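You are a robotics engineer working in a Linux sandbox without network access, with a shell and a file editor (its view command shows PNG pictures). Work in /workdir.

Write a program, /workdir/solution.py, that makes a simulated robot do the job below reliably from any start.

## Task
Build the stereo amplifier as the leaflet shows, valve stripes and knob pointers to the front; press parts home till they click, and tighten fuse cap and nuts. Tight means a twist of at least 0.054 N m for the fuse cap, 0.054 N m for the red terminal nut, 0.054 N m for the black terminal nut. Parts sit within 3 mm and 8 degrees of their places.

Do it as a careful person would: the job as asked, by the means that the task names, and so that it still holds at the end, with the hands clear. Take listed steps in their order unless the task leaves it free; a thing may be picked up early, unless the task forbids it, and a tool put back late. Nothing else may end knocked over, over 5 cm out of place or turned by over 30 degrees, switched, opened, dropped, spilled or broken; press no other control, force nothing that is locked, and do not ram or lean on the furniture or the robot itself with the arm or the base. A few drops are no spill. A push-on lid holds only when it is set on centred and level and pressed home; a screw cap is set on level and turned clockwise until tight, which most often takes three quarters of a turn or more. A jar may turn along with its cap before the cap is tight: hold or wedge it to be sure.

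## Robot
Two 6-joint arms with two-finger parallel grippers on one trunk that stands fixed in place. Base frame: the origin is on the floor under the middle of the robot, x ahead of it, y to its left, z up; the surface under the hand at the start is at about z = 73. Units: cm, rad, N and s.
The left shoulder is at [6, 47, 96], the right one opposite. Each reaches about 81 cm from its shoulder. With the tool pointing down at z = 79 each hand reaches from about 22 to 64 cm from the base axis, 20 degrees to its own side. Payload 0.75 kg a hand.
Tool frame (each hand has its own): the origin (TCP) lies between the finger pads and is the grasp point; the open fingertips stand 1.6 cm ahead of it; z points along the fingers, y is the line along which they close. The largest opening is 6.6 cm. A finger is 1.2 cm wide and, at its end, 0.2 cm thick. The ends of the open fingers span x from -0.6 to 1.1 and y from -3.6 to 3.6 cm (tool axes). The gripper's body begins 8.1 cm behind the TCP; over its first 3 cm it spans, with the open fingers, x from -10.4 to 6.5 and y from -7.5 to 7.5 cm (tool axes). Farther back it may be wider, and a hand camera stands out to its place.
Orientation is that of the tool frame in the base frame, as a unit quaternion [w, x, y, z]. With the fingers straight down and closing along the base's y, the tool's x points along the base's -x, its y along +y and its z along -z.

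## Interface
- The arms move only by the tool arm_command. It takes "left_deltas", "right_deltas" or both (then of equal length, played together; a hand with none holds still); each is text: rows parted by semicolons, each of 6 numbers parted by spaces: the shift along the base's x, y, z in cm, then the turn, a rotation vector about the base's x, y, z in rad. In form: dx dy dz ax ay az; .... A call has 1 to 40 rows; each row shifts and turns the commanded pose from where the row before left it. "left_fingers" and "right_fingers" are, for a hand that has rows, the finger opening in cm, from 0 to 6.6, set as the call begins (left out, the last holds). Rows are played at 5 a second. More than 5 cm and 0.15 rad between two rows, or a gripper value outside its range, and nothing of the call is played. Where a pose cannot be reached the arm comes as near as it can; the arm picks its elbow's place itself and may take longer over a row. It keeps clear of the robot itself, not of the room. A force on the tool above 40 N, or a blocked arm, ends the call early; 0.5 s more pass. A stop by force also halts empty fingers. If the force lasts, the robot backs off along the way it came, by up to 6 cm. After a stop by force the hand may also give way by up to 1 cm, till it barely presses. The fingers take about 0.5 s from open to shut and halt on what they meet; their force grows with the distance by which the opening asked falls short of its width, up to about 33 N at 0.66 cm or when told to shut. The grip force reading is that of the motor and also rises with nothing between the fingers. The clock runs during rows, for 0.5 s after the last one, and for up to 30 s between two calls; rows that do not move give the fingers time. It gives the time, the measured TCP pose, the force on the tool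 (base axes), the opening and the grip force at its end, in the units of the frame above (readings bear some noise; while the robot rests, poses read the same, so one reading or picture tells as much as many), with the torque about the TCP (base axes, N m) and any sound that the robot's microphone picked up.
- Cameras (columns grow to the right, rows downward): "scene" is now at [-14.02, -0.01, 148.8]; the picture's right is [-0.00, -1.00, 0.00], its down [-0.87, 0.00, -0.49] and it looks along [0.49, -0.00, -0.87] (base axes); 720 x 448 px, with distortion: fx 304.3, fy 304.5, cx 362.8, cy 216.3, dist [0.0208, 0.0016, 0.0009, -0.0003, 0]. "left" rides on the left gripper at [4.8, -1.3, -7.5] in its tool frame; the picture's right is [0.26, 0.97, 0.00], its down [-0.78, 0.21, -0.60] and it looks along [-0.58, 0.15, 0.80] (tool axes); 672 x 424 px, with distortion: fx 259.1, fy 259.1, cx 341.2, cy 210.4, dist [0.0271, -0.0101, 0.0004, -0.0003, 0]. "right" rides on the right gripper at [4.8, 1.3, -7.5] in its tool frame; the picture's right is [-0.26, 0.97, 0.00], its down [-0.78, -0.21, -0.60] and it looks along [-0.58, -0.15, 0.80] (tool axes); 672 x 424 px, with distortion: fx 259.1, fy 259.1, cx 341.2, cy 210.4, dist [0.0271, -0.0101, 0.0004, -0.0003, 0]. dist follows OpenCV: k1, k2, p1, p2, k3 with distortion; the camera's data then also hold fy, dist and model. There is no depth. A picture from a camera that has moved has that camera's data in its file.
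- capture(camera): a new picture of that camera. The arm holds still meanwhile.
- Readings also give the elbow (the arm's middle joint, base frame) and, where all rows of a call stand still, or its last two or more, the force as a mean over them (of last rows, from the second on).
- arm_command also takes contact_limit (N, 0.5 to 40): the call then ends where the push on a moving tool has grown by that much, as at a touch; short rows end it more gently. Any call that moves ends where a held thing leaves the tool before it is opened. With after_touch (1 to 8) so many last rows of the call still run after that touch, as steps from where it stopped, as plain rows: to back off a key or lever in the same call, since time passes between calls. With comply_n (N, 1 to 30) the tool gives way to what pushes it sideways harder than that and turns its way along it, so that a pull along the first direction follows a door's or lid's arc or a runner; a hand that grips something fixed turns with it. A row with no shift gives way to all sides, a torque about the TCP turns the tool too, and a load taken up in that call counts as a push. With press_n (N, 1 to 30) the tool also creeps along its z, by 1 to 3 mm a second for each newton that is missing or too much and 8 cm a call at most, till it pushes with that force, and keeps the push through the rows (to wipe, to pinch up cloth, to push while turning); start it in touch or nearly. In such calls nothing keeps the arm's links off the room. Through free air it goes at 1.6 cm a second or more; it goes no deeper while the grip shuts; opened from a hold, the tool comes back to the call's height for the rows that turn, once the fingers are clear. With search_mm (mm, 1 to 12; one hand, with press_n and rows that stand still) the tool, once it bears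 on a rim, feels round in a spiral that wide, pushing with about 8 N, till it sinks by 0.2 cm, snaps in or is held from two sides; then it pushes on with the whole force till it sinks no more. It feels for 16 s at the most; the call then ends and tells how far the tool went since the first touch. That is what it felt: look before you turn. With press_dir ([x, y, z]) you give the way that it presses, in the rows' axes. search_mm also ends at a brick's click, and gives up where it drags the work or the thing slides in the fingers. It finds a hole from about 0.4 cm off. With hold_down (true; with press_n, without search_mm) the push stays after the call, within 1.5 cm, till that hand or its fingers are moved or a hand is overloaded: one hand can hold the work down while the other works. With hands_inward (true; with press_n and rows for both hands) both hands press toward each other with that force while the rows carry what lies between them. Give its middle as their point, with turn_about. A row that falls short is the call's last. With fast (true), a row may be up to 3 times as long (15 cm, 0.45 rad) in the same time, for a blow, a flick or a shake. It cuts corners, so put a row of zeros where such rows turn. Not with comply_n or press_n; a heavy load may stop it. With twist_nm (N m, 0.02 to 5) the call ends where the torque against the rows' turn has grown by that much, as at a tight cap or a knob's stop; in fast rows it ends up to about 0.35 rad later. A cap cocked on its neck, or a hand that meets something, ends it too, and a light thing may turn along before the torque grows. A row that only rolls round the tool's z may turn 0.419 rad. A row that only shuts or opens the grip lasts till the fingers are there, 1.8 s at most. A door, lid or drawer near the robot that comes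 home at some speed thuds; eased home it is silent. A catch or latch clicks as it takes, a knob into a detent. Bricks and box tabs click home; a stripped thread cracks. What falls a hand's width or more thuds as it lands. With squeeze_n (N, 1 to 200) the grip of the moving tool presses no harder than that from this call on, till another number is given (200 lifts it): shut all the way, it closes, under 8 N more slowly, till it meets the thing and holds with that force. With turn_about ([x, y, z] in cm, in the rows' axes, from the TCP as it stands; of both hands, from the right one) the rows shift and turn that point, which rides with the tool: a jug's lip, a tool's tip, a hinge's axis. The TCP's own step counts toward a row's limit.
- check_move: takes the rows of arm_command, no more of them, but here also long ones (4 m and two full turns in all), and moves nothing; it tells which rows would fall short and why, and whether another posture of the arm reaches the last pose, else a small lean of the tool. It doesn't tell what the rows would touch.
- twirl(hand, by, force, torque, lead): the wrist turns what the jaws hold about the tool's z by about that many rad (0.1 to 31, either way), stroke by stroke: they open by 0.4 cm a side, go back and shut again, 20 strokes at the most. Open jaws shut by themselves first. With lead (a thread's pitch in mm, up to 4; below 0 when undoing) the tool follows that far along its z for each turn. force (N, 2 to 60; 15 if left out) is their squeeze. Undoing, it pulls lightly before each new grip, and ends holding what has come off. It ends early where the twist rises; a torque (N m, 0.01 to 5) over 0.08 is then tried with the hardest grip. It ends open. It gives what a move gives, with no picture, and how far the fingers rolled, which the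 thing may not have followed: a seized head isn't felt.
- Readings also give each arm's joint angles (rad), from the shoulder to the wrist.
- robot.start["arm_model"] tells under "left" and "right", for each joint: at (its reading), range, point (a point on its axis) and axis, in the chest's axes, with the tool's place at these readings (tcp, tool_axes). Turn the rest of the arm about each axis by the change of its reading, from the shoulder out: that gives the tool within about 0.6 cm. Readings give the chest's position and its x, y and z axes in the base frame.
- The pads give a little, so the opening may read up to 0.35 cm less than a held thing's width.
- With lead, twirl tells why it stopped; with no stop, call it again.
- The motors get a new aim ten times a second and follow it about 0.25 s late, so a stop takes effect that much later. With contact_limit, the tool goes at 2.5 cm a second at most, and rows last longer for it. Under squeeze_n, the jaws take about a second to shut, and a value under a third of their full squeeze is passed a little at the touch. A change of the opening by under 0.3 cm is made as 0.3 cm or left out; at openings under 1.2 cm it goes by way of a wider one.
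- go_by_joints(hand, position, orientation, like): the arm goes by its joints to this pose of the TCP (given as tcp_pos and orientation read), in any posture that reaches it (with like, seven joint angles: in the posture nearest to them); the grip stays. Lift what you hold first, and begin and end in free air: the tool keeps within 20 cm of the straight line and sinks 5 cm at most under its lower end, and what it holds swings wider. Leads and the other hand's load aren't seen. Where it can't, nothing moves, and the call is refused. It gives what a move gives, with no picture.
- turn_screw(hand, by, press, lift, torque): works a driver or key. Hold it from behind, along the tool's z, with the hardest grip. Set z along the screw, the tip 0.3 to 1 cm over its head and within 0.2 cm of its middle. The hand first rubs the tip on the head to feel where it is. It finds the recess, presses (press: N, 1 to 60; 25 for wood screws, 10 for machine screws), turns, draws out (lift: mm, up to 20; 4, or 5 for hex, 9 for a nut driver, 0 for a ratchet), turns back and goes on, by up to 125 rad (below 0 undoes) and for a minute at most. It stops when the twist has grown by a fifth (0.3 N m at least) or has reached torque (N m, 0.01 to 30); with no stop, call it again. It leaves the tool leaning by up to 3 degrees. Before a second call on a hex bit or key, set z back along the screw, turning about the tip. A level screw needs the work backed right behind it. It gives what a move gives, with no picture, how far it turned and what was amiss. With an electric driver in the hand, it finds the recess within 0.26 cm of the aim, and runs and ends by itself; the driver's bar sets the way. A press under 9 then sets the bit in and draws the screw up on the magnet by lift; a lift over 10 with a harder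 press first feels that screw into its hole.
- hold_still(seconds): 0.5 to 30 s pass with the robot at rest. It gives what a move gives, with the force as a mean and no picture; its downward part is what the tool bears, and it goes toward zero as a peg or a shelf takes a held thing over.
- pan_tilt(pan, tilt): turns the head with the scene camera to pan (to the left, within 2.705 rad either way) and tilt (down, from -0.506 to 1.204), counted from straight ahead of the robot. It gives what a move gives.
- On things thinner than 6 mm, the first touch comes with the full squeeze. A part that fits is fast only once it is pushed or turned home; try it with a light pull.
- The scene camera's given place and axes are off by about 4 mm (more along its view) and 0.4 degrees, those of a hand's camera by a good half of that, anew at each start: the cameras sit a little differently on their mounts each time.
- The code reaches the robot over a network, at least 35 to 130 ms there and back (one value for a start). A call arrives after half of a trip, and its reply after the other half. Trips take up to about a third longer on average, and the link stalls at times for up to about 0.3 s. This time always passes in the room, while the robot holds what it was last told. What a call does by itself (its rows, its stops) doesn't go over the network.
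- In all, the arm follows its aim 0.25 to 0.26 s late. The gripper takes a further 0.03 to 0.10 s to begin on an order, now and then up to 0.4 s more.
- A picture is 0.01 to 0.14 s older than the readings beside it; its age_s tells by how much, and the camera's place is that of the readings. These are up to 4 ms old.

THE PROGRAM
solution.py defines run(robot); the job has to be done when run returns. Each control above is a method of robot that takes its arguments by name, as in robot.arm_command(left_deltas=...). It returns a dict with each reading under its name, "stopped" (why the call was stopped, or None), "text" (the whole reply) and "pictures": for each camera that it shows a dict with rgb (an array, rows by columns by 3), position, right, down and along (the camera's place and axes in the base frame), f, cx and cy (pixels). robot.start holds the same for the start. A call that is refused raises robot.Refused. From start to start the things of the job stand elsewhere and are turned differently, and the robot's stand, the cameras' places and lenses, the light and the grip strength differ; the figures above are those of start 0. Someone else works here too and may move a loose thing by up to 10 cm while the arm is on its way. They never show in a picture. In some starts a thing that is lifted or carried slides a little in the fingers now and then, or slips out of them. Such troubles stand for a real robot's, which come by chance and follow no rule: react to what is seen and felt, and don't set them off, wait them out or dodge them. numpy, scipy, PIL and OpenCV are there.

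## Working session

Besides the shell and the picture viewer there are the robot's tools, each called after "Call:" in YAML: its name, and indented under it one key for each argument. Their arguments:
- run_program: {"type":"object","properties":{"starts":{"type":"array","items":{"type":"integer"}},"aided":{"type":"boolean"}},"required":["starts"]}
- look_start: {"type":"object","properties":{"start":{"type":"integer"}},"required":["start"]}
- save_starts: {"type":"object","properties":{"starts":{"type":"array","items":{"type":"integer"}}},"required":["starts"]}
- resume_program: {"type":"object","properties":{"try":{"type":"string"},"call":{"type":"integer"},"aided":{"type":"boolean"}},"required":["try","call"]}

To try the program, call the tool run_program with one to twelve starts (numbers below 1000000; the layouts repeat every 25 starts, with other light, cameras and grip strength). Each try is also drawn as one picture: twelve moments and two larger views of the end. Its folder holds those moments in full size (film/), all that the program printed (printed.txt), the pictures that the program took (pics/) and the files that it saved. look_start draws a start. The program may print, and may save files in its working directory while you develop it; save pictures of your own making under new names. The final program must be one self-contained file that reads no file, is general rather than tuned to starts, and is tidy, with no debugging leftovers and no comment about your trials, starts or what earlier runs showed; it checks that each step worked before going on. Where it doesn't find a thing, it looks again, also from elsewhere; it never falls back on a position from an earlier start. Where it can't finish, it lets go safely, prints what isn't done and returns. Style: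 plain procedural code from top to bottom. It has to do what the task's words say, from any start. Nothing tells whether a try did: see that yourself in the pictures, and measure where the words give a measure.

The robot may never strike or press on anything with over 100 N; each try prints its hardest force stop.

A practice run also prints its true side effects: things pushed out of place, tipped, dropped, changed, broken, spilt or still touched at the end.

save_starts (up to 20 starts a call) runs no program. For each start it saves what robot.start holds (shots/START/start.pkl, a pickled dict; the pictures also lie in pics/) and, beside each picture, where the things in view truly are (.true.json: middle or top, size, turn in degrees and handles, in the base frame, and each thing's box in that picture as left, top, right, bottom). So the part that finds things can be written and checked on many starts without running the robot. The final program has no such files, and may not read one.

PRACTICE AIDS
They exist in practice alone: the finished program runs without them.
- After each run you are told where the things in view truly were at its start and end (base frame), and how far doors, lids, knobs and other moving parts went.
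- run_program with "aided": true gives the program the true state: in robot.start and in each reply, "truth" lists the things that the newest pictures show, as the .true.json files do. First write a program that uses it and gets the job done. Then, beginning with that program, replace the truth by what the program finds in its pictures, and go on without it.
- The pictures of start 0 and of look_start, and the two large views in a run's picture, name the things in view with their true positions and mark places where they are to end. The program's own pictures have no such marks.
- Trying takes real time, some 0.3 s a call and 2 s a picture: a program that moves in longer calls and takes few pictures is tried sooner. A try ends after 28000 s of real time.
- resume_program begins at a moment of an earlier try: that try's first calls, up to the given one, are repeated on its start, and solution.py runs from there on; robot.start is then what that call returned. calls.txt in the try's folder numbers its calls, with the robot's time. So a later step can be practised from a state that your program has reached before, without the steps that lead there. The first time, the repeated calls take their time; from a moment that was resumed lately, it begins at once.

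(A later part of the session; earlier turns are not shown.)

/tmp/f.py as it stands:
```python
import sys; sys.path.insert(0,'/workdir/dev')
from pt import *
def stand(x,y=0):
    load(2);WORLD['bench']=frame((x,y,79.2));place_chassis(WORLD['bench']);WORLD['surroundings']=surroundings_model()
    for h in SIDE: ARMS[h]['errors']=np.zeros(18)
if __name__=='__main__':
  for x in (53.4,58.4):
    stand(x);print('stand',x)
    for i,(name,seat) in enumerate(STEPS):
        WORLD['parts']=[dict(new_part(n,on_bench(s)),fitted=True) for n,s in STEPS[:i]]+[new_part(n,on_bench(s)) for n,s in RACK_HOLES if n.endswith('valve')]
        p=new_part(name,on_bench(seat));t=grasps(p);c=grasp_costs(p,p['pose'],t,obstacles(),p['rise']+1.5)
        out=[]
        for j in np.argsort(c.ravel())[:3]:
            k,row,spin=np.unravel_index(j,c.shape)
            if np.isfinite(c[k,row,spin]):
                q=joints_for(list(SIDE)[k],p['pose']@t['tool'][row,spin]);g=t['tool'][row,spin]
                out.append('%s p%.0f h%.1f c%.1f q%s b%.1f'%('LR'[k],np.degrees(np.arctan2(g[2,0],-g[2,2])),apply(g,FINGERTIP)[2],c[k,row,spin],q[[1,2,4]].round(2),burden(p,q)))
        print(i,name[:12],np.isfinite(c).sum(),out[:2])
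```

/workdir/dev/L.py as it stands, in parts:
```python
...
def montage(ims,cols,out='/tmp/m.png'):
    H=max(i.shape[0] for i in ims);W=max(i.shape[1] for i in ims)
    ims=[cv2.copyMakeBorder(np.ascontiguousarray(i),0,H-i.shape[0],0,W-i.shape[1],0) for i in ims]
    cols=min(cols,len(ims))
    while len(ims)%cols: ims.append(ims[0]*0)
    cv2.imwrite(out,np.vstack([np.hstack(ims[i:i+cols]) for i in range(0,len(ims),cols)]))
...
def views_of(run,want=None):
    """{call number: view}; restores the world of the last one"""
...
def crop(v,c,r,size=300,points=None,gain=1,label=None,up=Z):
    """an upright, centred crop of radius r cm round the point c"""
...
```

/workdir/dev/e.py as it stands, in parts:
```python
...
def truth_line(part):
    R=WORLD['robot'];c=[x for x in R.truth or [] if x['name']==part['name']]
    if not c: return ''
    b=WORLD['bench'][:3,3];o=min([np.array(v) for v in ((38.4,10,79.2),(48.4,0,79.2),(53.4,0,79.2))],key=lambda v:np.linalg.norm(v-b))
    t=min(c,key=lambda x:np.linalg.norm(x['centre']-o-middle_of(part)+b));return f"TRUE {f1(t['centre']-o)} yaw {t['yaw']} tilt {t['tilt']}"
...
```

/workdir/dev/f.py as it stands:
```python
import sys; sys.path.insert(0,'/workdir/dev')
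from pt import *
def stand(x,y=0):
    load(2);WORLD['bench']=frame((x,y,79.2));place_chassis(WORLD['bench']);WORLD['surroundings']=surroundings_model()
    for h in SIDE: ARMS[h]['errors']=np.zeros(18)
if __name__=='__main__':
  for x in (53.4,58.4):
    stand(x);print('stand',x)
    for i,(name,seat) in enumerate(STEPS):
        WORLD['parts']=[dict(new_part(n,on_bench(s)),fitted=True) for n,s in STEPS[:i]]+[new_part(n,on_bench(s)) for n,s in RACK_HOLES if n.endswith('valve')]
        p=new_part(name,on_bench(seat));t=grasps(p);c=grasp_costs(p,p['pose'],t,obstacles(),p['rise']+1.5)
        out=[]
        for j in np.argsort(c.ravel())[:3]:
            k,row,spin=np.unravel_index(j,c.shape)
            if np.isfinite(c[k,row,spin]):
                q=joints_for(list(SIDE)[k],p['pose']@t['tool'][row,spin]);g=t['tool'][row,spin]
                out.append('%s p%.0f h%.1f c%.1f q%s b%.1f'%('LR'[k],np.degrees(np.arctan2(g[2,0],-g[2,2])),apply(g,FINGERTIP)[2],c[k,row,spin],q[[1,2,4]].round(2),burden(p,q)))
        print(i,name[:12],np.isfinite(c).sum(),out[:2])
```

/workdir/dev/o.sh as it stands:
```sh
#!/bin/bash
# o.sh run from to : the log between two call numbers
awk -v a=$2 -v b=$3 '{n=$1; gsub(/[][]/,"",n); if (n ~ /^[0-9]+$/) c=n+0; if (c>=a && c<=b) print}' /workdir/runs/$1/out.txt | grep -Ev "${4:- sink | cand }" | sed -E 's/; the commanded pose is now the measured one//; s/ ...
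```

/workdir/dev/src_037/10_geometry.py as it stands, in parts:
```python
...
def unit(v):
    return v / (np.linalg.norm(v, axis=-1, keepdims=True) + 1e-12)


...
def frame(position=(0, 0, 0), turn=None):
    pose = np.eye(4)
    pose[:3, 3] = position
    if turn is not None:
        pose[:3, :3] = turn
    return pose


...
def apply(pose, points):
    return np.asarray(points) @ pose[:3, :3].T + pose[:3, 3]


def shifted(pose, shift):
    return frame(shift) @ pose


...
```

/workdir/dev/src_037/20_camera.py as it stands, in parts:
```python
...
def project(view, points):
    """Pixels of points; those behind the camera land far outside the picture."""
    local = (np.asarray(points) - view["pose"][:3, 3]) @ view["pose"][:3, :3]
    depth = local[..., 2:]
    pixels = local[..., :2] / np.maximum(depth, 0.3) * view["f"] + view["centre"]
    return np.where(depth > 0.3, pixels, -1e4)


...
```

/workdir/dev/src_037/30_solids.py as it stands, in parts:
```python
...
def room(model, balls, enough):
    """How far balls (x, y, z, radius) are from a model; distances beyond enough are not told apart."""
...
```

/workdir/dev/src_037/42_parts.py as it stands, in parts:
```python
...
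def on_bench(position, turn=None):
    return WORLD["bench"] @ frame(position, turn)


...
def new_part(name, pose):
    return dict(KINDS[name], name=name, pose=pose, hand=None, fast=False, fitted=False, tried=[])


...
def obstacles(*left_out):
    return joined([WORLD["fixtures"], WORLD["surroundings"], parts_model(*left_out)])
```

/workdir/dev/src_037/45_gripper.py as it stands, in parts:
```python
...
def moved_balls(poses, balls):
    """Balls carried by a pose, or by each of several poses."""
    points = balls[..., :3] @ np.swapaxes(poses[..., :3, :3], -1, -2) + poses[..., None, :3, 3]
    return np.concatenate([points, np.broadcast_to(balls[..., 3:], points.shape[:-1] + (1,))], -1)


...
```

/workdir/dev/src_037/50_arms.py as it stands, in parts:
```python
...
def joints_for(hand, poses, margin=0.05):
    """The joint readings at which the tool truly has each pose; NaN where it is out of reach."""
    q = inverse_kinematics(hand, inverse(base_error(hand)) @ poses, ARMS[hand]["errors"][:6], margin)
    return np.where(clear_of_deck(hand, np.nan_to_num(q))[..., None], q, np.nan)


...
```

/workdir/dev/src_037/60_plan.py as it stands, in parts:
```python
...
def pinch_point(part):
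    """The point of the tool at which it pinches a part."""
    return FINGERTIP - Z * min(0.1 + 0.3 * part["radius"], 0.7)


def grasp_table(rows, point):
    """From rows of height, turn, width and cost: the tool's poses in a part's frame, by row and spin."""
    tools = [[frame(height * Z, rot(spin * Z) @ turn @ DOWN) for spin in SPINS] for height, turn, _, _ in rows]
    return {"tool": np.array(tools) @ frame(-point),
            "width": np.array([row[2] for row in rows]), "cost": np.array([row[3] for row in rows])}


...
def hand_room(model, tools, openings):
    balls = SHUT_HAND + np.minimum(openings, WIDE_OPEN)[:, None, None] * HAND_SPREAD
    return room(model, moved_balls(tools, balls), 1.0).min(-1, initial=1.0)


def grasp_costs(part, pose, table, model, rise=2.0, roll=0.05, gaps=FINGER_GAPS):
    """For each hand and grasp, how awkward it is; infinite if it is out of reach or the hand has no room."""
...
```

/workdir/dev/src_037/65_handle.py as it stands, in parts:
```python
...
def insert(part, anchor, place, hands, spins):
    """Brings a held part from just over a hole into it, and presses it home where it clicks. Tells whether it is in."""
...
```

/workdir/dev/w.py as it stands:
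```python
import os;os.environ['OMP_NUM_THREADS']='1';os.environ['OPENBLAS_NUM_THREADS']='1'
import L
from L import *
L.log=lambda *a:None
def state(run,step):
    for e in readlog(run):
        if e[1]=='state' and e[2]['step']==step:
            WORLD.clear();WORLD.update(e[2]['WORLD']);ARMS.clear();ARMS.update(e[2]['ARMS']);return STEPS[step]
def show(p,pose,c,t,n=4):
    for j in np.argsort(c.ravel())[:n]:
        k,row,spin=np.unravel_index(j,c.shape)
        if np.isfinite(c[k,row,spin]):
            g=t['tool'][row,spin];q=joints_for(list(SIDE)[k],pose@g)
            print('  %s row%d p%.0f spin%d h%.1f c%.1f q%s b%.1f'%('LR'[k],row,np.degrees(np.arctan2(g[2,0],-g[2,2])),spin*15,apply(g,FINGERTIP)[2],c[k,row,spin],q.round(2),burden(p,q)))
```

```bash
cd /workdir/dev && sed -n 86,146p ../src/42*.py; ./o.sh 038_start21 88 93; ./o.sh 038_start21 409 414;./o.sh 038_start22 94 99;./o.sh 038_start22 431 439
```

```text
# The holes of the racks: where a part that stands in one has its origin.
RACK_HOLES = [("output valve", (7.3, 39, -3.65)), ("output valve", (7.3, 31.5, -3.65)),
              ("rectifier valve", (7.3, 24, -3.65)),
              ("small driver valve", (7.3, -23, -4.04)), ("small driver valve", (7.3, -29.5, -4.04)),
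              ("cartridge fuse", (7.3, -35.5, MAT_LEVEL)), ("pilot lamp jewel", (7.3, -40.5, -4.04))]


def on_bench(position, turn=None):
    return WORLD["bench"] @ frame(position, turn)


def on_chassis(position):
    return WORLD["chassis"] @ frame(position)


def hole_at(part, pose):
    """The hole of a rack or the seat that a part would stand in at a pose, or None."""
    holes = [on_bench(hole) for name, hole in RACK_HOLES if name == part["name"]]
    holes += [on_chassis(seat) for name, seat in STEPS if name == part["name"]]
    return next((hole for hole in holes if pose[2, 2] > 0.9 and np.linalg.norm((hole - pose)[:3, 3]) < 1), None)


def vacant(hole, *left_out):
    return room(parts_model(*left_out), np.r_[hole[:3, 3] + Z, 1][None], 1)[0] > 0


def rim_height(part, pose):
    return 0 if hole_at(part, pose) is None else part["rise"]


def place_chassis(pose):
    """Notes where the chassis stands; what is fitted goes along with it."""
    for part in WORLD["parts"]:
        if part["fitted"]:
            part["pose"] = pose @ inverse(WORLD["chassis"]) @ part["pose"]
    WORLD["chassis"] = pose
    WORLD["fixtures"] = joined([placed(chassis_model(), pose), placed(bench_model(), WORLD["bench"])])


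def new_part(name, pose):
    return dict(KINDS[name], name=name, pose=pose, hand=None, fast=False, fitted=False, tried=[])


def part_pose(part):
    """Where a part is. The pose of a held part is kept in its hand's tool frame."""
    return true_tool(part["hand"]) @ part["pose"] if part["hand"] else part["pose"]


def middle_of(part, pose=None):
    return apply(part_pose(part) if pose is None else pose, Z * part["top"] / 2)


def parts_model(*left_out):
    return joined([chosen(WORLD["fixtures"], slice(0))]
                  + [placed(part["model"], part_pose(part)) for part in WORLD["parts"]
                     if not any(part is other for other in left_out)])


def obstacles(*left_out):
    return joined([WORLD["fixtures"], WORLD["surroundings"], parts_model(*left_out)])
  92 inspect [89, 92] [0.51 0.51] d [12.0 48.9 0.7] [123 -29 -128] [0.74 24.02] [-16.1 -27.0 -2.6] t90 y-103 TRUE [-11.0 -26.5 -2.6] yaw 168.0 tilt 90
  92 no plan
  93 top right 0.00
  413 inspect [411, 413] [0.70 0.55] d [-23.0 -10.1 26.0] [-38 81 -0] [0.69 20.23] [-17.2 16.5 -2.6] t90 y-155 TRUE [-12.7 16.3 -2.6] yaw -167.0 tilt 90
  413 no plan
  414 top left 0.00
  98 inspect [95, 98] [0.70 0.52] d [22.4 45.4 0.4] [113 -57 126] [0.77 31.46] [-16.7 -27.0 -2.6] t90 y64 TRUE [-11.5 -26.5 -2.6] yaw 162.0 tilt 90
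  98 no plan
  99 top right 0.00
  436 inspect [433, 436] [0.67 0.56] d [-28.4 22.2 -0.2] [61 77 -69] [0.73 13.99] [-14.8 14.6 -2.6] t90 y7 TRUE [-10.3 14.6 -2.6] yaw -5.0 tilt 90
  438 inspect [433, 436, 438] [0.67 0.56 0.66] d [0.0 0.1 0.1] [-0 0 0] [0.69 32.24] [-14.8 14.6 -2.6] t90 y7 TRUE [-10.3 14.6 -2.6] yaw -5.0 tilt 90
  438 no plan
  439 top left 0.00
```

```bash
cd /workdir/dev && sed -i 's/(53.4,0,79.2))/(53.4,0,79.2),(58.4,0,79.2))/' e.py && cat > /tmp/g.py <<'EOF'
import sys; sys.path.insert(0,'/workdir/dev')
from w import *
ims=[]
for run in ('038_start21','038_start109'):
  V=views_of(run,range(0,260))
  for side in (1,-1):
    c=[]
    for n,v in V.items():
        b=v['state']['bench'];p=apply(b,(-1.7,37.5*side,-3.9));d=p-v['pose'][:3,3];u=project(v,p[None])[0]
        if d@v['pose'][:3,2]>0 and 30<u[0]<640 and 20<u[1]<150 and unit(d)[2]<-.55: c.append((np.linalg.norm(d),n))
    for _,n in sorted(c)[:2]:
        v=V[n];b=v['state']['bench'];pts=apply(b,[(-1.7+x,37.5*side+y,-3.9) for x,y in ((0,1.5),(0,-1.5),(2.7,2.7),(2.7,-2.7),(-2.7,2.7),(-2.7,-2.7))])
        ims.append(crop(v,apply(b,(-1.7,37.5*side,-3.9)),4.2,320,pts,label=f'{n} {side}'))
montage(ims,4)
EOF
python /tmp/g.py
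```

```text
Traceback (most recent call last):
  File "/tmp/g.py", line 13, in <module>
    ims.append(crop(v,apply(b,(-1.7,37.5*side,-3.9)),4.2,320,pts,label=f'{n} {side}'))
               ~~~~^^^^^^^^^^^^^^^^^^^^^^^^^^^^^^^^^^^^^^^^^^^^^^^^^^^^^^^^^^^^^^^^^^
  File "/workdir/dev/L.py", line 73, in crop
    for P,col in zip(points or [],((255,0,255),(0,255,0),(0,255,255))):
                     ^^^^^^^^^^^^
ValueError: The truth value of an array with more than one element is ambiguous. Use a.any() or a.all()
```

View /tmp/m.png

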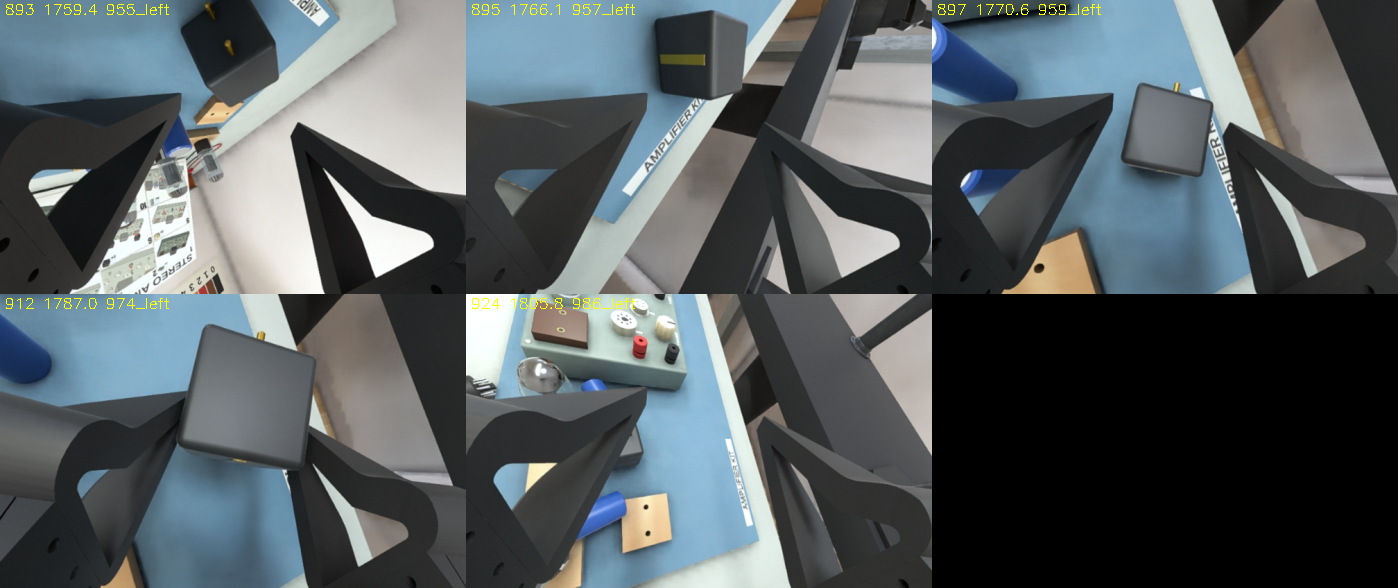

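```bash
cd /workdir/dev && sed -i 's/320,pts,/320,[pts],/' /tmp/g.py && python /tmp/g.py && echo ok
```

```text
ok
```

View /tmp/m.png

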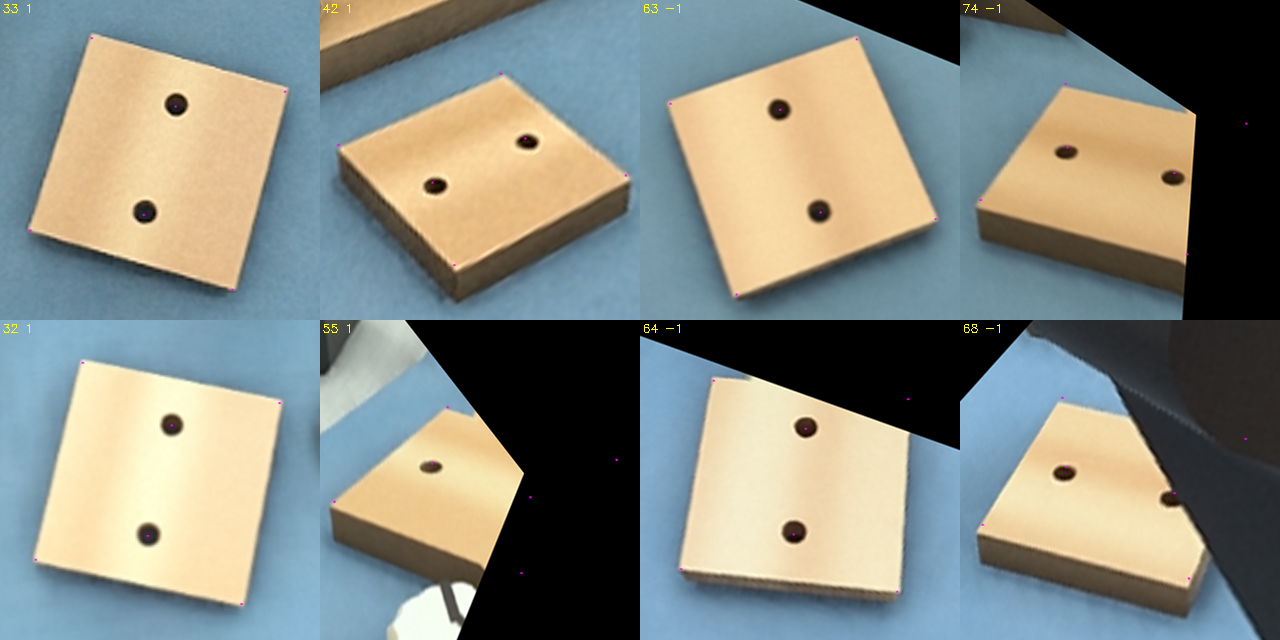

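```bash
cd /workdir/dev && grep -n "RACK_HOLES\|vacant(\|hole_at(" ../src/*.py | cut -c1-190; cat > /tmp/g.py <<'EOF'
import sys; sys.path.insert(0,'/workdir/dev')
from f import *
for x in (53.4,58.4):
  stand(x);i=10;name,seat=STEPS[i]
  WORLD['parts']=[dict(new_part(n,on_bench(s)),fitted=True) for n,s in STEPS[:i]]+[new_part(n,on_bench(s)) for n,s in RACK_HOLES if n.endswith('valve')]
  p=new_part(name,on_bench(seat));m=obstacles();print(x,pinch_point(p))
  for h in (4.9,5.3):
   for up in (0,0.6):
    out=[]
    for pitch in range(25,80,3):
      for spin in range(-48,16,3):
        for flip in (0,1):
          T=p['pose']@frame((h+up)*Z,rot(np.radians(spin+180*flip)*Z)@rot(np.radians(-pitch*(1-2*flip))*Y)@DOWN)@frame(-pinch_point(p))
          q=joints_for('left',T,0.1);q2=joints_for('left',shifted(T,2.65*Z),0.1)
          if np.isfinite(q[0]+q2[0]): out.append((hand_room(m,T[None],np.array([2.92+.6]))[0],hand_room(m,T[None],np.array([2.92]))[0],pitch,spin,flip,q[1],q[2]))
    print(' h',h,'up',up,' | '.join('%.2f %.2f p%d s%d f%d %.2f %.2f'%o for o in sorted(out)[::-1][:8:2]))
EOF
python /tmp/g.py
```

```text
../src/42_parts.py:88:RACK_HOLES = [("output valve", (7.3, 39, -3.65)), ("output valve", (7.3, 31.5, -3.65)),
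../src/42_parts.py:102:def hole_at(part, pose):
../src/42_parts.py:104:    holes = [on_bench(hole) for name, hole in RACK_HOLES if name == part["name"]]
../src/42_parts.py:109:def vacant(hole, *left_out):
../src/42_parts.py:114:    return 0 if hole_at(part, pose) is None else part["rise"]
../src/58_find.py:135:    for name, hole in RACK_HOLES + [(name, None) for name, _ in by_size]:
../src/58_find.py:141:        elif vacant(on_bench(hole)):
../src/60_plan.py:99:    holes = [on_bench(hole) for name, hole in RACK_HOLES if name == part["name"]]
../src/60_plan.py:101:        return [pose for pose in holes if vacant(pose, part)]
../src/62_inspect.py:50:        guess = hole_at(part, part["pose"])
../src/80_job.py:56:    if hole_at(part, part["pose"]) is None:
53.4 [0.35  0.    1.012]
 h 4.9 up 0 0.30 0.52 p37 s0 f0 1.01 0.75 | 0.22 0.38 p31 s-15 f0 0.99 0.76 | 0.22 0.43 p40 s0 f0 0.98 0.83 | 0.20 0.26 p31 s-48 f0 0.95 0.83
 h 4.9 up 0.6 0.61 0.86 p37 s0 f0 1.00 0.75 | 0.57 0.82 p34 s-6 f0 0.99 0.75 | 0.54 0.77 p40 s-3 f0 0.95 0.87 | 0.51 0.78 p37 s-6 f0 0.96 0.84
 h 5.3 up 0 0.50 0.77 p37 s0 f0 1.01 0.75 | 0.47 0.74 p34 s-6 f0 0.99 0.75 | 0.44 0.62 p40 s-3 f0 0.95 0.87 | 0.41 0.68 p34 s-9 f0 0.97 0.79
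 h 5.3 up 0.6 0.82 1.00 p37 s-3 f0 0.97 0.79 | 0.81 1.00 p40 s0 f0 0.97 0.82 | 0.78 0.99 p34 s-9 f0 0.97 0.78 | 0.76 0.90 p31 s-42 f0 0.93 0.83
58.4 [0.35  0.    1.012]
 h 4.9 up 0 0.04 0.23 p55 s-3 f1 1.05 0.85 | -0.02 0.24 p49 s-3 f1 1.08 0.73 | -0.05 0.21 p73 s-3 f0 1.07 1.01 | -0.09 0.19 p67 s-3 f0 1.05 0.97
 h 4.9 up 0.6 0.21 0.34 p46 s-12 f0 1.03 0.76 | 0.18 0.37 p49 s-6 f0 1.06 0.74 | 0.15 0.35 p43 s-21 f0 1.02 0.77 | 0.14 0.28 p43 s-48 f0 1.02 0.76
 h 5.3 up 0 0.10 0.20 p43 s-18 f0 1.03 0.74 | 0.06 0.08 p43 s-48 f0 1.03 0.76 | 0.04 0.14 p43 s-24 f0 1.01 0.79 | 0.02 0.17 p46 s-12 f0 1.04 0.76
 h 5.3 up 0.6 0.51 0.68 p49 s-6 f0 1.05 0.74 | 0.45 0.64 p55 s0 f0 1.08 0.75 | 0.44 0.61 p49 s-9 f0 1.02 0.79 | 0.41 0.54 p43 s-48 f0 1.02 0.75
```

```bash
cd /workdir/dev && cat > /tmp/g.py <<'EOF'
import sys; sys.path.insert(0,'/workdir/dev')
from f import *
def dense(op):
    zs=np.linspace(1.55,-8,60);l,r,i,o=(np.interp(-zs,-FINGER[:,0],c) for c in FINGER.T[1:])
    return np.array([(x,s*(op/2+y),z,0) for z,a,b,c,d in zip(zs,l,r,i,o) for x in np.linspace(a,b,9) for y in (c,d) for s in (-1,1)])
for x in (53.4,58.4):
  stand(x);i=10;name,seat=STEPS[i]
  WORLD['parts']=[dict(new_part(n,on_bench(s)),fitted=True) for n,s in STEPS[:i]]+[new_part(n,on_bench(s)) for n,s in RACK_HOLES if n.endswith('valve')]
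  p=new_part(name,on_bench(seat));m=obstacles();print(x,pinch_point(p))
  for h in (4.9,5.2,5.4)[:1 if x<55 else 3]:
    out=[]
    for pitch in (35,45,53,60,68):
      for spin in range(-60,16,15):
        for flip in (0,1):
          T=p['pose']@frame(h*Z,rot(np.radians(spin+180*flip)*Z)@rot(np.radians(-pitch*(1-2*flip))*Y)@DOWN)@frame(-pinch_point(p))
          q=joints_for('left',T,0.1);q2=joints_for('left',shifted(T,2.65*Z),0.1)
          if np.isfinite(q[0]+q2[0]): out.append((hand_room(m,T[None],np.array([2.92+.6]))[0],room(m,moved_balls(T,dense(3.52)),1).min(),room(m,moved_balls(T,dense(2.92)),1).min(),pitch,spin,flip,q[1],q[2]))
    print(' h',h);print('\n'.join('   balls %.2f dense open %.2f shut %.2f p%d s%d f%d %.2f %.2f'%o for o in sorted(out)[::-1][:7]))
  WORLD['parts'].append(p)
  t=grasp_table([(0, rot(pitch * Y), 0.85*1.46, 6 - 6 * np.cos(pitch)) for pitch in PITCHES], FINGERTIP)
  spot=apply(p['pose'],p['top']*Z)
  c=grasp_costs(dict(p, symmetry=1), frame(spot), t, obstacles(p), gaps=((0, 0),))
  import w;w.show(p,frame(spot),c,t,3)
EOF
python /tmp/g.py
```

```text
53.4 [0.35  0.    1.012]
 h 4.9
   balls 0.09 dense open 0.07 shut 0.25 p35 s-15 f0 0.93 0.89
   balls 0.08 dense open 0.10 shut 0.20 p35 s-60 f0 0.95 0.87
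   balls 0.06 dense open 0.13 shut 0.37 p45 s0 f0 0.95 0.93
   balls 0.03 dense open 0.21 shut 0.49 p35 s0 f1 1.01 0.75
   balls 0.02 dense open -0.05 shut 0.07 p35 s-30 f0 0.89 0.97
   balls 0.02 dense open -0.05 shut 0.07 p35 s-45 f0 0.90 0.96
   balls -0.13 dense open 0.05 shut 0.28 p60 s0 f1 0.93 1.15
  L row16 p-35 spin330 h0.0 c2.3 q[ 0.66  0.86  0.98 -0.12  0.69  0.2 ] b0.0
  L row16 p-35 spin315 h0.0 c2.3 q[ 0.6   0.87  0.98  0.16  0.7  -0.28] b0.0
  L row16 p-35 spin345 h0.0 c2.5 q[ 0.71  0.9   0.9  -0.35  0.81  0.63] b0.0
58.4 [0.35  0.    1.012]
 h 4.9
   balls -0.13 dense open 0.05 shut 0.28 p60 s0 f1 1.08 0.86
   balls -0.15 dense open 0.05 shut 0.30 p53 s0 f1 1.09 0.75
   balls -0.19 dense open 0.01 shut 0.26 p68 s0 f0 1.08 0.91
   balls -0.19 dense open 0.05 shut 0.28 p60 s0 f0 1.08 0.83
   balls -0.34 dense open -0.18 shut -0.09 p45 s-15 f0 1.03 0.77
   balls -0.42 dense open -0.36 shut -0.24 p45 s-30 f0 0.98 0.87
   balls -0.42 dense open -0.36 shut -0.27 p45 s-45 f0 1.00 0.84
 h 5.2
   balls -0.06 dense open -0.06 shut 0.11 p45 s-15 f0 1.03 0.77
   balls -0.12 dense open -0.15 shut -0.06 p45 s-30 f0 0.98 0.87
   balls -0.12 dense open -0.15 shut -0.06 p45 s-45 f0 0.99 0.84
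   balls -0.12 dense open 0.08 shut 0.35 p60 s0 f1 1.07 0.86
   balls -0.15 dense open 0.12 shut 0.39 p53 s0 f1 1.09 0.75
   balls -0.16 dense open 0.08 shut 0.35 p60 s0 f0 1.07 0.83
   balls -0.19 dense open 0.05 shut 0.32 p68 s0 f0 1.08 0.92
 h 5.4
   balls 0.13 dense open 0.06 shut 0.25 p45 s-15 f0 1.03 0.77
   balls 0.01 dense open -0.04 shut 0.05 p45 s-45 f0 0.99 0.84
   balls -0.01 dense open -0.04 shut 0.05 p45 s-30 f0 0.98 0.87
   balls -0.08 dense open 0.14 shut 0.38 p60 s0 f0 1.07 0.83
   balls -0.12 dense open 0.15 shut 0.38 p60 s0 f1 1.07 0.86
   balls -0.14 dense open 0.18 shut 0.43 p53 s0 f1 1.08 0.75
   balls -0.19 dense open 0.08 shut 0.34 p68 s0 f0 1.07 0.92
  L row17 p-45 spin330 h0.0 c3.7 q[ 0.61  0.95  0.9  -0.13  0.51  0.17] b0.0
  L row17 p-45 spin315 h0.0 c3.8 q[ 0.54  0.96  0.87  0.33  0.56 -0.45] b0.0
  L row17 p-45 spin345 h0.0 c4.0 q[ 0.68  1.    0.8  -0.48  0.66  0.7 ] b0.0
```

```bash
cd /workdir && cat src/58*.py src/59*.py src/62*.py
```

```text
# ---------------------------------------------------------------------------
# Finding the loose parts: by their colours first, and then by their edges.
# ---------------------------------------------------------------------------

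# The colours that parts are found by, and the middle and spread of the hues that each shows.
TINTS = np.array([[SHINY, (3.1, -0.25, 0), (0.25, 0.25, 0.08)], [BLACK, (2.45, -0.12, -0.04), (0.2, 0.2, 0.08)],
                  [BLUE, (2.75, -2.0, -0.3), (0.25, 0.35, 0.15)], [CREAM, (3.2, 0.15, 0.17), (0.15, 0.2, 0.09)],
                  [RED, (2.75, 1.5, -1.7), (0.25, 0.6, 0.5)], [GREEN, (2.7, -0.7, 2.3), (0.3, 0.5, 0.8)]])
CELL = 3
# The corners of the ground that is searched, in the bench's frame.
GROUND = np.array([(-23, -61), (33, 61.1)])


def tint_map(view):
    """A coarse map of a view: how far off known things are, and how much better each tint fits than they do."""
    pixels = np.mgrid[:view["size"][0]:CELL, :view["size"][1]:CELL].T.astype(float)
    model, shape = joined([WORLD["fixtures"], WORLD["surroundings"]]), pixels.shape[:2]
    first, depth, normal = cast(model, view["pose"][:3, 3], unit(rays(view, pixels.reshape(-1, 2))))
    expected = shaded(model, first, normal).reshape(*shape, 3)
    depth = depth.reshape(shape) * in_sight(view, pixels)
    seen = sample(cv2.GaussianBlur(view["image"], (0, 0), 1), pixels)
    level = (depth > 0) & (normal[:, 2].reshape(shape) > 0.9) & (expected[..., 0] > 0)
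    seen = hues(seen / (np.median(seen[level] / expected[level], 0) if level.any() else 1))
    plain = hues(expected)
    roughness = (ndimage.morphological_gradient(seen[..., 0], 3)
                 - 5 * ndimage.morphological_gradient(plain, (5, 5, 1)).sum(-1))
    gap = seen - plain
    gap[..., 0] = np.abs(gap[..., 0] - gap[..., 0].clip(-0.2, 0.1)) + (roughness - 0.05).clip(0)
    odd = np.linalg.norm(gap / (np.abs(plain) * (0, 0.12, 0.25) + (0.1, 0.15, 0.06)), axis=-1).clip(0, 3)
    odd[expected[..., 0] < 0] = 1.5
    gains = odd[..., None] - np.linalg.norm((seen[..., None, :] - TINTS[:, 1]) / TINTS[:, 2], axis=-1)
    return dict(view, pixels=pixels, depth=depth, gains=(gains / 1.5).clip(-1, 1))


def strike_off(maps, model):
    """Takes what a model covers out of the maps."""
    model = dict(model, half=model["half"] + 0.15)
    for view in maps:
        depth = cast(model, view["pose"][:3, 3], unit(rays(view, view["pixels"].reshape(-1, 2))))[1]
        depth = depth.reshape(view["depth"].shape)
        covered = depth < view["depth"]
        view["depth"][covered], view["gains"][covered] = depth[covered], view["gains"][covered].clip(-1, 0)


def sighted(view, points):
    """How well a map shows each point, and its row and column there."""
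    pixels = project(view, points)
    column, row = np.moveaxis((pixels / CELL + 0.5).astype(int) * in_sight(view, pixels)[..., None], -1, 0)
    distance = np.linalg.norm(points - view["pose"][:3, 3], axis=-1)
    return (distance < view["depth"][row, column]) * (2 - distance / 22).clip(0, 1), row, column


def likeness(maps, points, tints):
    """For each point, how much the maps look like its tint there."""
    total, weights = 0, 0.5
    for view in maps:
        weight, row, column = sighted(view, points)
        total, weights = total + weight * view["gains"][row, column, tints], weights + weight
    return total / weights


def ground_grid(step, around, reach):
    """Points around a place on the table, the mat, the racks and the chassis."""
    middle = apply(inverse(WORLD["bench"]), around)[:2].clip(*GROUND)
    low, high = (middle - reach).clip(*GROUND), (middle + reach).clip(*GROUND)
    points = np.moveaxis(np.mgrid[low[0]:high[0]:step, low[1]:high[1]:step, TABLE_LEVEL:0:10][..., 0], 0, -1)
    points = apply(WORLD["bench"], points)
    slabs = chosen(WORLD["fixtures"], (WORLD["fixtures"]["form"] == BOX) & (WORLD["fixtures"]["half"][:, 0] > 1))
    for centre, turn, half in zip(slabs["centre"], slabs["turn"], slabs["half"]):
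        over = np.all(np.abs((points - centre) @ turn)[..., :2] < half[:2] + 0.5, -1)
        points[over, 2] = np.maximum(points[over, 2], centre[2] + half[2])
    return points


def body_points(part):
    """Points that fill a part, and the tint of each."""
    model, side = part["model"], np.linspace(-0.75, 0.75, 3) * part["radius"]
    points = np.array(list(itertools.product(side, side, np.linspace(0.15, part["top"] - 0.15, 5), [0])))
    if part["symmetry"] != 2:
        points = points[points[:, 0] * points[:, 1] == 0]
    inside = np.array([room(chosen(model, [k]), points, 1) < 0.05 for k in range(len(model["form"]))])
    tints = np.argmin(np.linalg.norm(model["colour"][inside.argmax(0), None] - TINTS[:, 0], axis=2), 1)
    return points[inside.any(0), :3], tints[inside.any(0)]


def best_by_colour(part, maps, spot, tilt):
    """Of the poses in which a part rests near a spot with a given tilt, the score and pose of the best."""
    points, tints = body_points(part)
    pose = turned(tilt, Y) @ frame(-part["top"] / 2 * Z)
    spot = spot - height_span(placed(part["model"], pose))[0] * Z
    poses = np.array([frame(spot, rot(yaw * Z)) @ pose
                      for yaw in (SPINS if np.sin(tilt) > 0.1 or part["symmetry"] == 2 else [0])])
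    for step in (0.16 * part["top"] + 0.2, 0.05 * part["top"] + 0.1):
        poses = np.concatenate([shifted(poses, (x * step, y * step, 0)) for x in range(-2, 3) for y in range(-2, 3)])
        scores = likeness(maps, points @ np.swapaxes(poses[:, :3, :3], 1, 2) + poses[:, None, :3, 3], tints)
        scores = np.mean([scores[:, tints == tint].mean(1) for tint in set(tints)], 0)
        poses = poses[np.argsort(-scores)[:8]]
    return scores.max(), poses[0]


def confirmed(part, maps, pose):
    """A part's pose as fitted to the views that show it best, and the share of its edges that they have."""
    points = apply(pose, body_points(part)[0])
    views = sorted(maps, key=lambda view: -sighted(view, points)[0].sum())[:4]
    return fit_pose(chosen(part["model"], ~marks_of(part)), views, joined([WORLD["fixtures"], parts_model(part)]),
                    pose, frame(middle_of(part, pose)), RESTING_SPREAD)


def likeliest_pose(part, maps, ground):
    """Where a part that is not in a rack most likely rests, or None."""
    points, tints = body_points(part)
    hope = likeness(maps, ground + min(part["radius"], 1.4) * Z, tints.max())
    hope = ndimage.uniform_filter(hope, 1 + 2 * int(1.4 * part["radius"] * np.mean(tints == tints.max())))
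    model, found = obstacles(part), [(0.6, None)]
    for _ in range(6):
        spot = ground.reshape(-1, 3)[np.argmax(hope)]
        if hope.max() < -0.2:
            break
        hope[np.linalg.norm(ground - spot, axis=2) < 1 + part["top"] / 2] = -1
        near = sorted(maps, key=lambda view: -sighted(view, spot + points)[0].sum())[:6]
        guesses = [best_by_colour(part, near, spot, tilt)
                   for tilt in ((0.4, np.pi / 2) if part["symmetry"] == 2 else (0, np.pi / 2, np.pi))]
        for colour, guess in guesses:
            if colour > max(0, max(score for score, _ in guesses) - 0.25):
                pose, match = confirmed(part, maps, guess)
                sunk = room(model, np.column_stack([apply(pose, points), np.zeros(len(points))]), 1) < -0.2
                found.append((match + 0.7 * colour - 2 * sunk.mean(), pose))
                log("candidate", part, pose, match, found[-1][0])
    return max(found, key=lambda one: one[0])[1]


def find_parts(maps, ground):
    """Looks for the parts that are missing, in their racks first."""
    by_size = sorted(STEPS, key=lambda step: -KINDS[step[0]]["radius"] * KINDS[step[0]]["top"])
    for name, hole in RACK_HOLES + [(name, None) for name, _ in by_size]:
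        if sum(part["name"] == name for part in WORLD["parts"]) == sum(step[0] == name for step in STEPS):
            continue
        part = new_part(name, None)
        if not hole:
            part["pose"] = likeliest_pose(part, maps, ground)
        elif vacant(on_bench(hole)):
            pose, match = confirmed(part, maps, on_bench(hole))
            log("candidate", part, pose, match, 0)
            if match > 0.4 and np.linalg.norm(difference(pose, on_bench(hole))[:5]) < 0.6:
                part["pose"] = pose
        if part["pose"] is not None:
            WORLD["parts"].append(part)
            strike_off(maps, placed(part["model"], part["pose"]))
def calibrate_arms():
    """Each hand looks at the chassis in many postures, from well above it at first."""
    for hand in SIDE:
        drive(hand, [home_joints(hand)])
    WORLD["unseen"] = [unseen_model()]
    for hand, side in SIDE.items():
        target = on_bench((-1, 7 * side, 0))[:3, 3]
        for distance in (24, 22, 18, 16, 16, 16):
            eyes = eyes_around(target, (distance, distance + 4), (45, 60, 75))
            if look_from(hand, target, eyes, 0.2 * np.linalg.norm(eyes - target, axis=1), novelty=3):
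                take_view(hand)
        go_home(hand)


def survey(ground, need):
    """Maps of views that show each point of the ground about as often as needed."""
    model, maps = obstacles(), []
    lack = np.where(room(model, np.insert(ground, 3, 0.3, -1), 1) > 0, need, 0.0)
    for hand, side in SIDE.items():
        make_way(hand)
        while True:
            own = lack.clip(0) * (side * ground[..., 1] > -1)
            wanted = ndimage.gaussian_filter(own, 2.5, mode="constant") * (own > 0)
            if wanted.max() < 0.15 * need:
                break
            target = ground.reshape(-1, 3)[np.argmax(wanted)]
            near = (np.linalg.norm(ground - target, axis=-1) < 7) & (own > 0)
            eyes = eyes_around(target, (17, 21, 27), (45, 60, 75))
            costs = 0.15 * np.linalg.norm(eyes - target, axis=1) - 2 * unit(eyes - target)[:, 2]
            costs -= 5 * share_seen(model, ground[near][::3], eyes)
            for view in maps:
                costs += 2 * np.exp(-np.sum((eyes - view["pose"][:3, 3]) ** 2, 1) / 60)
            there = look_from(hand, target, eyes, costs, novelty=0.5)
            lack[near] -= 0.15 * need if there else need
            if there:
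                maps.append(tint_map(take_view(hand)))
                strike_off(maps[-1:], parts_model())
                lack -= sighted(maps[-1], ground)[0]
        go_home(hand)
    return maps


def search(around, reach, need):
    """Looks for all missing parts, as far from a place as given along x and y."""
    WORLD["unseen"] = [unseen_model()]
    maps = survey(ground_grid(2, around, reach) + 0.8 * Z, need)
    WORLD["unseen"] = []
    if maps:
        find_parts(maps, ground_grid(0.5, around, reach))
    log("search", maps, reach)


def search_near(place):
    """Forgets the loose parts near a place, and looks for them anew."""
    WORLD["parts"] = [part for part in WORLD["parts"] if part["fitted"] or math.dist(middle_of(part), place) > 9]
    search(place, 14, 3)


def search_everywhere(effort):
    """Forgets all loose parts and looks for them anew; with more effort, farther out and in more views."""
    WORLD["parts"] = [part for part in WORLD["parts"] if part["fitted"]]
    search(on_bench((-1, 0, 0))[:3, 3], np.array([22, 56.1]) + 8 * effort, 2.5 + 1.2 * effort)
# ---------------------------------------------------------------------------
# Looking at a part closely, where it rests and in the hand.
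# ---------------------------------------------------------------------------

# How far a part may shift and turn in the fingers, about the tool's axes.
GRIP_SPREAD = np.array([0.25, 0.06, 0.25, 0.03, 0.12, 0.03])


def axis_points(part, shares):
    return apply(part_pose(part), np.outer(shares, Z * part["top"]))


def look_closely(part, views):
    """One more view of a resting part, from a new direction that tells which way round it is."""
    target = middle_of(part)
    distance = 7 + part["top"] + 1.5 * part["radius"]
    eyes = eyes_around(target, (distance, distance + 5), (20, 35, 50, 70))
    ways = unit(eyes - target)
    local = ways @ part["pose"][:3, :3]
    telling = -local[:, 0] if part["name"].endswith("valve") else np.abs(local[:, 2])
    costs = (0.2 * np.linalg.norm(eyes - target, axis=1) - 2.5 * np.minimum(telling, 0.8)
             - 4 * share_seen(obstacles(part), axis_points(part, (0.1, 0.5, 1)), eyes))
    for view in views:
        costs += 3 * np.exp(-np.sum((ways - unit(view["pose"][:3, 3] - target)) ** 2, 1) / 0.4)
    for hand in sorted(SIDE, key=lambda hand: np.linalg.norm(shoulder(hand) - target)):
        make_way(hand)
        if look_from(hand, target, eyes, costs):
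            return [take_view(hand)]
    return []


def neighbours(part):
    """The loose parts near a part, the nearest first."""
    distances = [(np.linalg.norm(middle_of(other) - middle_of(part)), k) for k, other in enumerate(WORLD["parts"])
                 if other is not part and not other["fitted"]]
    return [WORLD["parts"][k] for distance, k in sorted(distances) if distance < 10]


def refit(part, views, spread):
    """The pose and the match of a resting part that may have moved a little."""
    return fit_pose(part["model"], views, joined([WORLD["fixtures"], parts_model(part)]), part["pose"],
                    frame(middle_of(part)), spread)


def inspect(part):
    """Finds out just how a part and its neighbours rest. Tells whether it is about where it was thought to be."""
    views, least = look_closely(part, []), 0.35
    for round_ in range(4 if views else 0):
        views += look_closely(part, views)
        guess = hole_at(part, part["pose"])
        if round_ == 0 and guess is None:
            maps = [tint_map(view) for view in views]
            strike_off(maps, parts_model(part))
            guess = likeliest_pose(part, maps, ground_grid(0.5, middle_of(part), 2))
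            least = least if guess is None else 0.22
        fits = [resting_pose(part, pose, views) for pose in (guess, part["pose"]) if pose is not None]
        pose, match, margin = fits[-1] if fits[-1][1] > fits[0][1] + 0.03 * part["fast"] else fits[0]
        log("inspect", part, pose, views, match, margin)
        if match < least:
            return False
        part.update(pose=pose, margin=margin)
        if margin > 15:
            break
    for other in neighbours(part) if views else []:
        pose, match = refit(other, views, 0.5 * RESTING_SPREAD)
        if match > 0.5:
            other["pose"] = pose
    return bool(views)


def watch(part):
    """Has the free hand look at a held part's foot, across the other's line of sight. Tells whether it can."""
    hand, target = part["hand"], part_pose(part)[:3, 3]
    balls = moved_balls(true_tool(hand), SHUT_HAND + ARMS[hand]["opening"] * HAND_SPREAD)
    model = joined([obstacles(part)] + [solid(BALL, ball[:3], [ball[3]] * 3, SHINY) for ball in balls])
    eyes = eyes_around(target, (11, 14, 18, 23), (12, 22, 35, 50))
    own = unit((true_tool(hand) @ camera_mount(hand))[:3, 3] - target)
    points = np.vstack([axis_points(part, (0, 0.25, 0.5)), target + part["radius"] * np.array([X, Y, -X, -Y])])
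    costs = (0.2 * np.linalg.norm(eyes - target, axis=1) + 2 * (unit(eyes - target) @ own) ** 2
             - 6 * share_seen(model, points, eyes))
    return look_from(OTHER[hand], target + 0.2 * part["top"] * Z, eyes, costs)


def measure_in_hand(part, views):
    """Fits a held part's pose to views taken where the hand now is. Where the fit is poor, the part may have
    swung or slid far in the fingers. Tells whether the views show it about as well as earlier ones did."""
    tool = true_tool(part["hand"])
    pivot, others = tool @ frame(pinch_point(part)), joined([WORLD["fixtures"], parts_model(part)])
    near = [(0, 0, 0.4, 0), (0, 0, 1, 0.02), (-0.3, 0, 1, 0.07), (0.3, 0, 1, 0.07)]
    far = [(pitch, slide * part["top"], 1, 0.15) for pitch in (-0.9, -0.6, -0.3, 0, 0.3, 0.6, 0.9)
           for slide in (-0.15, 0, 0.15)]
    fits = [(0.25, part_pose(part))]
    for guesses in (near, far):
        for pitch, slide, share, doubt in guesses:
            guess = stepped(part_pose(part) @ frame(slide * Z), pivot, np.r_[0, 0, 0, pitch * Y])
            pose, match = fit_pose(part["model"], views, others, guess, pivot, share * GRIP_SPREAD)
            fits.append((match - doubt, pose))
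        match, pose = max(fits, key=lambda fit: fit[0])
        if match > 0.42:
            break
    log("held", part, pose, views, match)
    part.update(pose=inverse(tool) @ by_pointer(part, pose, views, others), match=max(match, part["match"]))
    return match > 0.5 * part["match"]
```

```bash
cd /workdir && cat src/56*.py | sed -n '/^def marks_of/,$p' | head -110; cat dev/fd.py | head -30
```

```text
def marks_of(part):
    """Which of a part's solids tell how it is turned about its axis."""
    model = part["model"]
    return ((model["centre"][:, 1] != 0) | (model["form"] == BOX)) & (np.arange(len(model["form"])) > 0)


def by_pointer(part, pose, views, others):
    """A knob's pose, turned as its pointer runs in the views. Other parts keep their pose."""
    model, spins, weights = dict(part["model"], weight=marks_of(part) * 1.0), [0], [0.02]
    pivot = pose @ frame(model["centre"][-1])
    for view in views if part["name"] == "pointer knob" else []:
        fit, match = fit_pose(model, [view], others, pose, pivot, POINTER_SPREAD, (0.5,))
        spins.append(rotvec(inverse(pose) @ fit)[2])
        weights.append(match * unit(apply(inverse(pivot), view["pose"][:3, 3]))[2] ** 2)
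    return pose @ turned(np.average(spins, weights=weights), Z)


def resting_pose(part, guess, views):
    """A part's pose near a guess, whichever way round it is; its match; and that way's lead over any other."""
    model, others = part["model"], joined([WORLD["fixtures"], parts_model(part)])
    marks = marks_of(part)
    upright = part["fast"] or (part["symmetry"] == 1 and guess[2, 2] > 0.9)
    fits = []
    for _ in range(1 if upright or part["symmetry"] == 2 or part["fastening"] == "loose" else 3):
        fits.append(fit_pose(chosen(model, ~marks), views, others, guess, frame(middle_of(part, guess)),
                             RESTING_SPREAD)[0])
        guess = fits[-1] @ frame(Z * (part["top"] + part["foot"]), rot(np.pi * Y))
    ways = []
    for pose in fits[-2:]:
        body = evidence(placed(chosen(model, ~marks), pose), views, others)
        ways += [(body + evidence(placed(dict(model, weight=marks * 1.0), pose @ turn), views, others), pose @ turn)
                 for turn in like_turns(part)]
    best, pose = max(ways, key=lambda way: way[0])
    rivals = [score for score, other in ways if np.linalg.norm(difference(other, pose)[3:]) > 0.7]
    pose, match = fit_pose(model, views, others, pose, frame(middle_of(part, pose)), 0.5 * RESTING_SPREAD, (0.5,))
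    return by_pointer(part, pose, views, others), match, best - max(rivals, default=-np.inf)
"""the finder on the cached surveys"""
import os;os.environ['OMP_NUM_THREADS']='1';os.environ['OPENBLAS_NUM_THREADS']='1'
import L
from sv import *
C=[]
L.log=lambda tag,*a:C.append(a)
def short(n): return {'output valve':'outv','rectifier valve':'rect','small driver valve':'smallv','red terminal nut':'red','black terminal nut':'black'}.get(n,n.split()[-1][:5])
for s in map(int,sys.argv[1:]):
    d=survey_of(s);t=time.time();C.clear();maps=[tint_map(v) for v in d['views']+d['calib'] if v['match']>.45];find_parts(maps);o=[];used=[]
    for p in WORLD['parts']:
        c=apply(inverse(WORLD['bench'])@p['pose'],Z*(p['top']+p['foot'])/2);T=[x for x in d['truth'] if x['name']==p['name']]
        x=min(T,key=lambda x:np.linalg.norm(x['local']-c)) if T else None;e=np.linalg.norm(x['local']-c) if x else -1;used.append(id(x))
        me=[a for a in C if a[1] is p['pose']][0];riv=max([a[3] for a in C if a[0] is p and all(np.linalg.norm(middle_of(p,a[1])-middle_of(q))>2.5 for q in WORLD['parts'] if q['name']==p['name'])],default=0)
        tilt=np.degrees(np.arccos(abs(p['pose'][2,2])));dt=abs(tilt-min(x['tilt'],180-x['tilt'])) if x else 0
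        if p['symmetry']==2: dt=abs(np.degrees(np.arccos(np.abs(p['pose'][2,:3]).max()))-min(x['tilt']%90,90-x['tilt']%90))
        if e>.9 or dt>20 or me[2]<.35 or (me[3] and me[3]-max(riv,.6)<.2) or e<0: o.append('%s e%.1f dt%.0f m%.2f s%.2f/%.2f'%(short(p['name']),e,dt,me[2],me[3],riv)+(' @%.0f,%.0f t%.0f'%(*c[:2],tilt) if e<0 or e>2 else ''))
    o+=['MISSED %s %s'%(short(x['name']),x['local'].round()) for x in d['truth'] if id(x) not in used]
    print(s,'%.0fs'%(time.time()-t),len(WORLD['parts']),'racks',' '.join('%.0f'%(a[2]*100) for a in C[:7]),' | '.join(o),flush=True)
```

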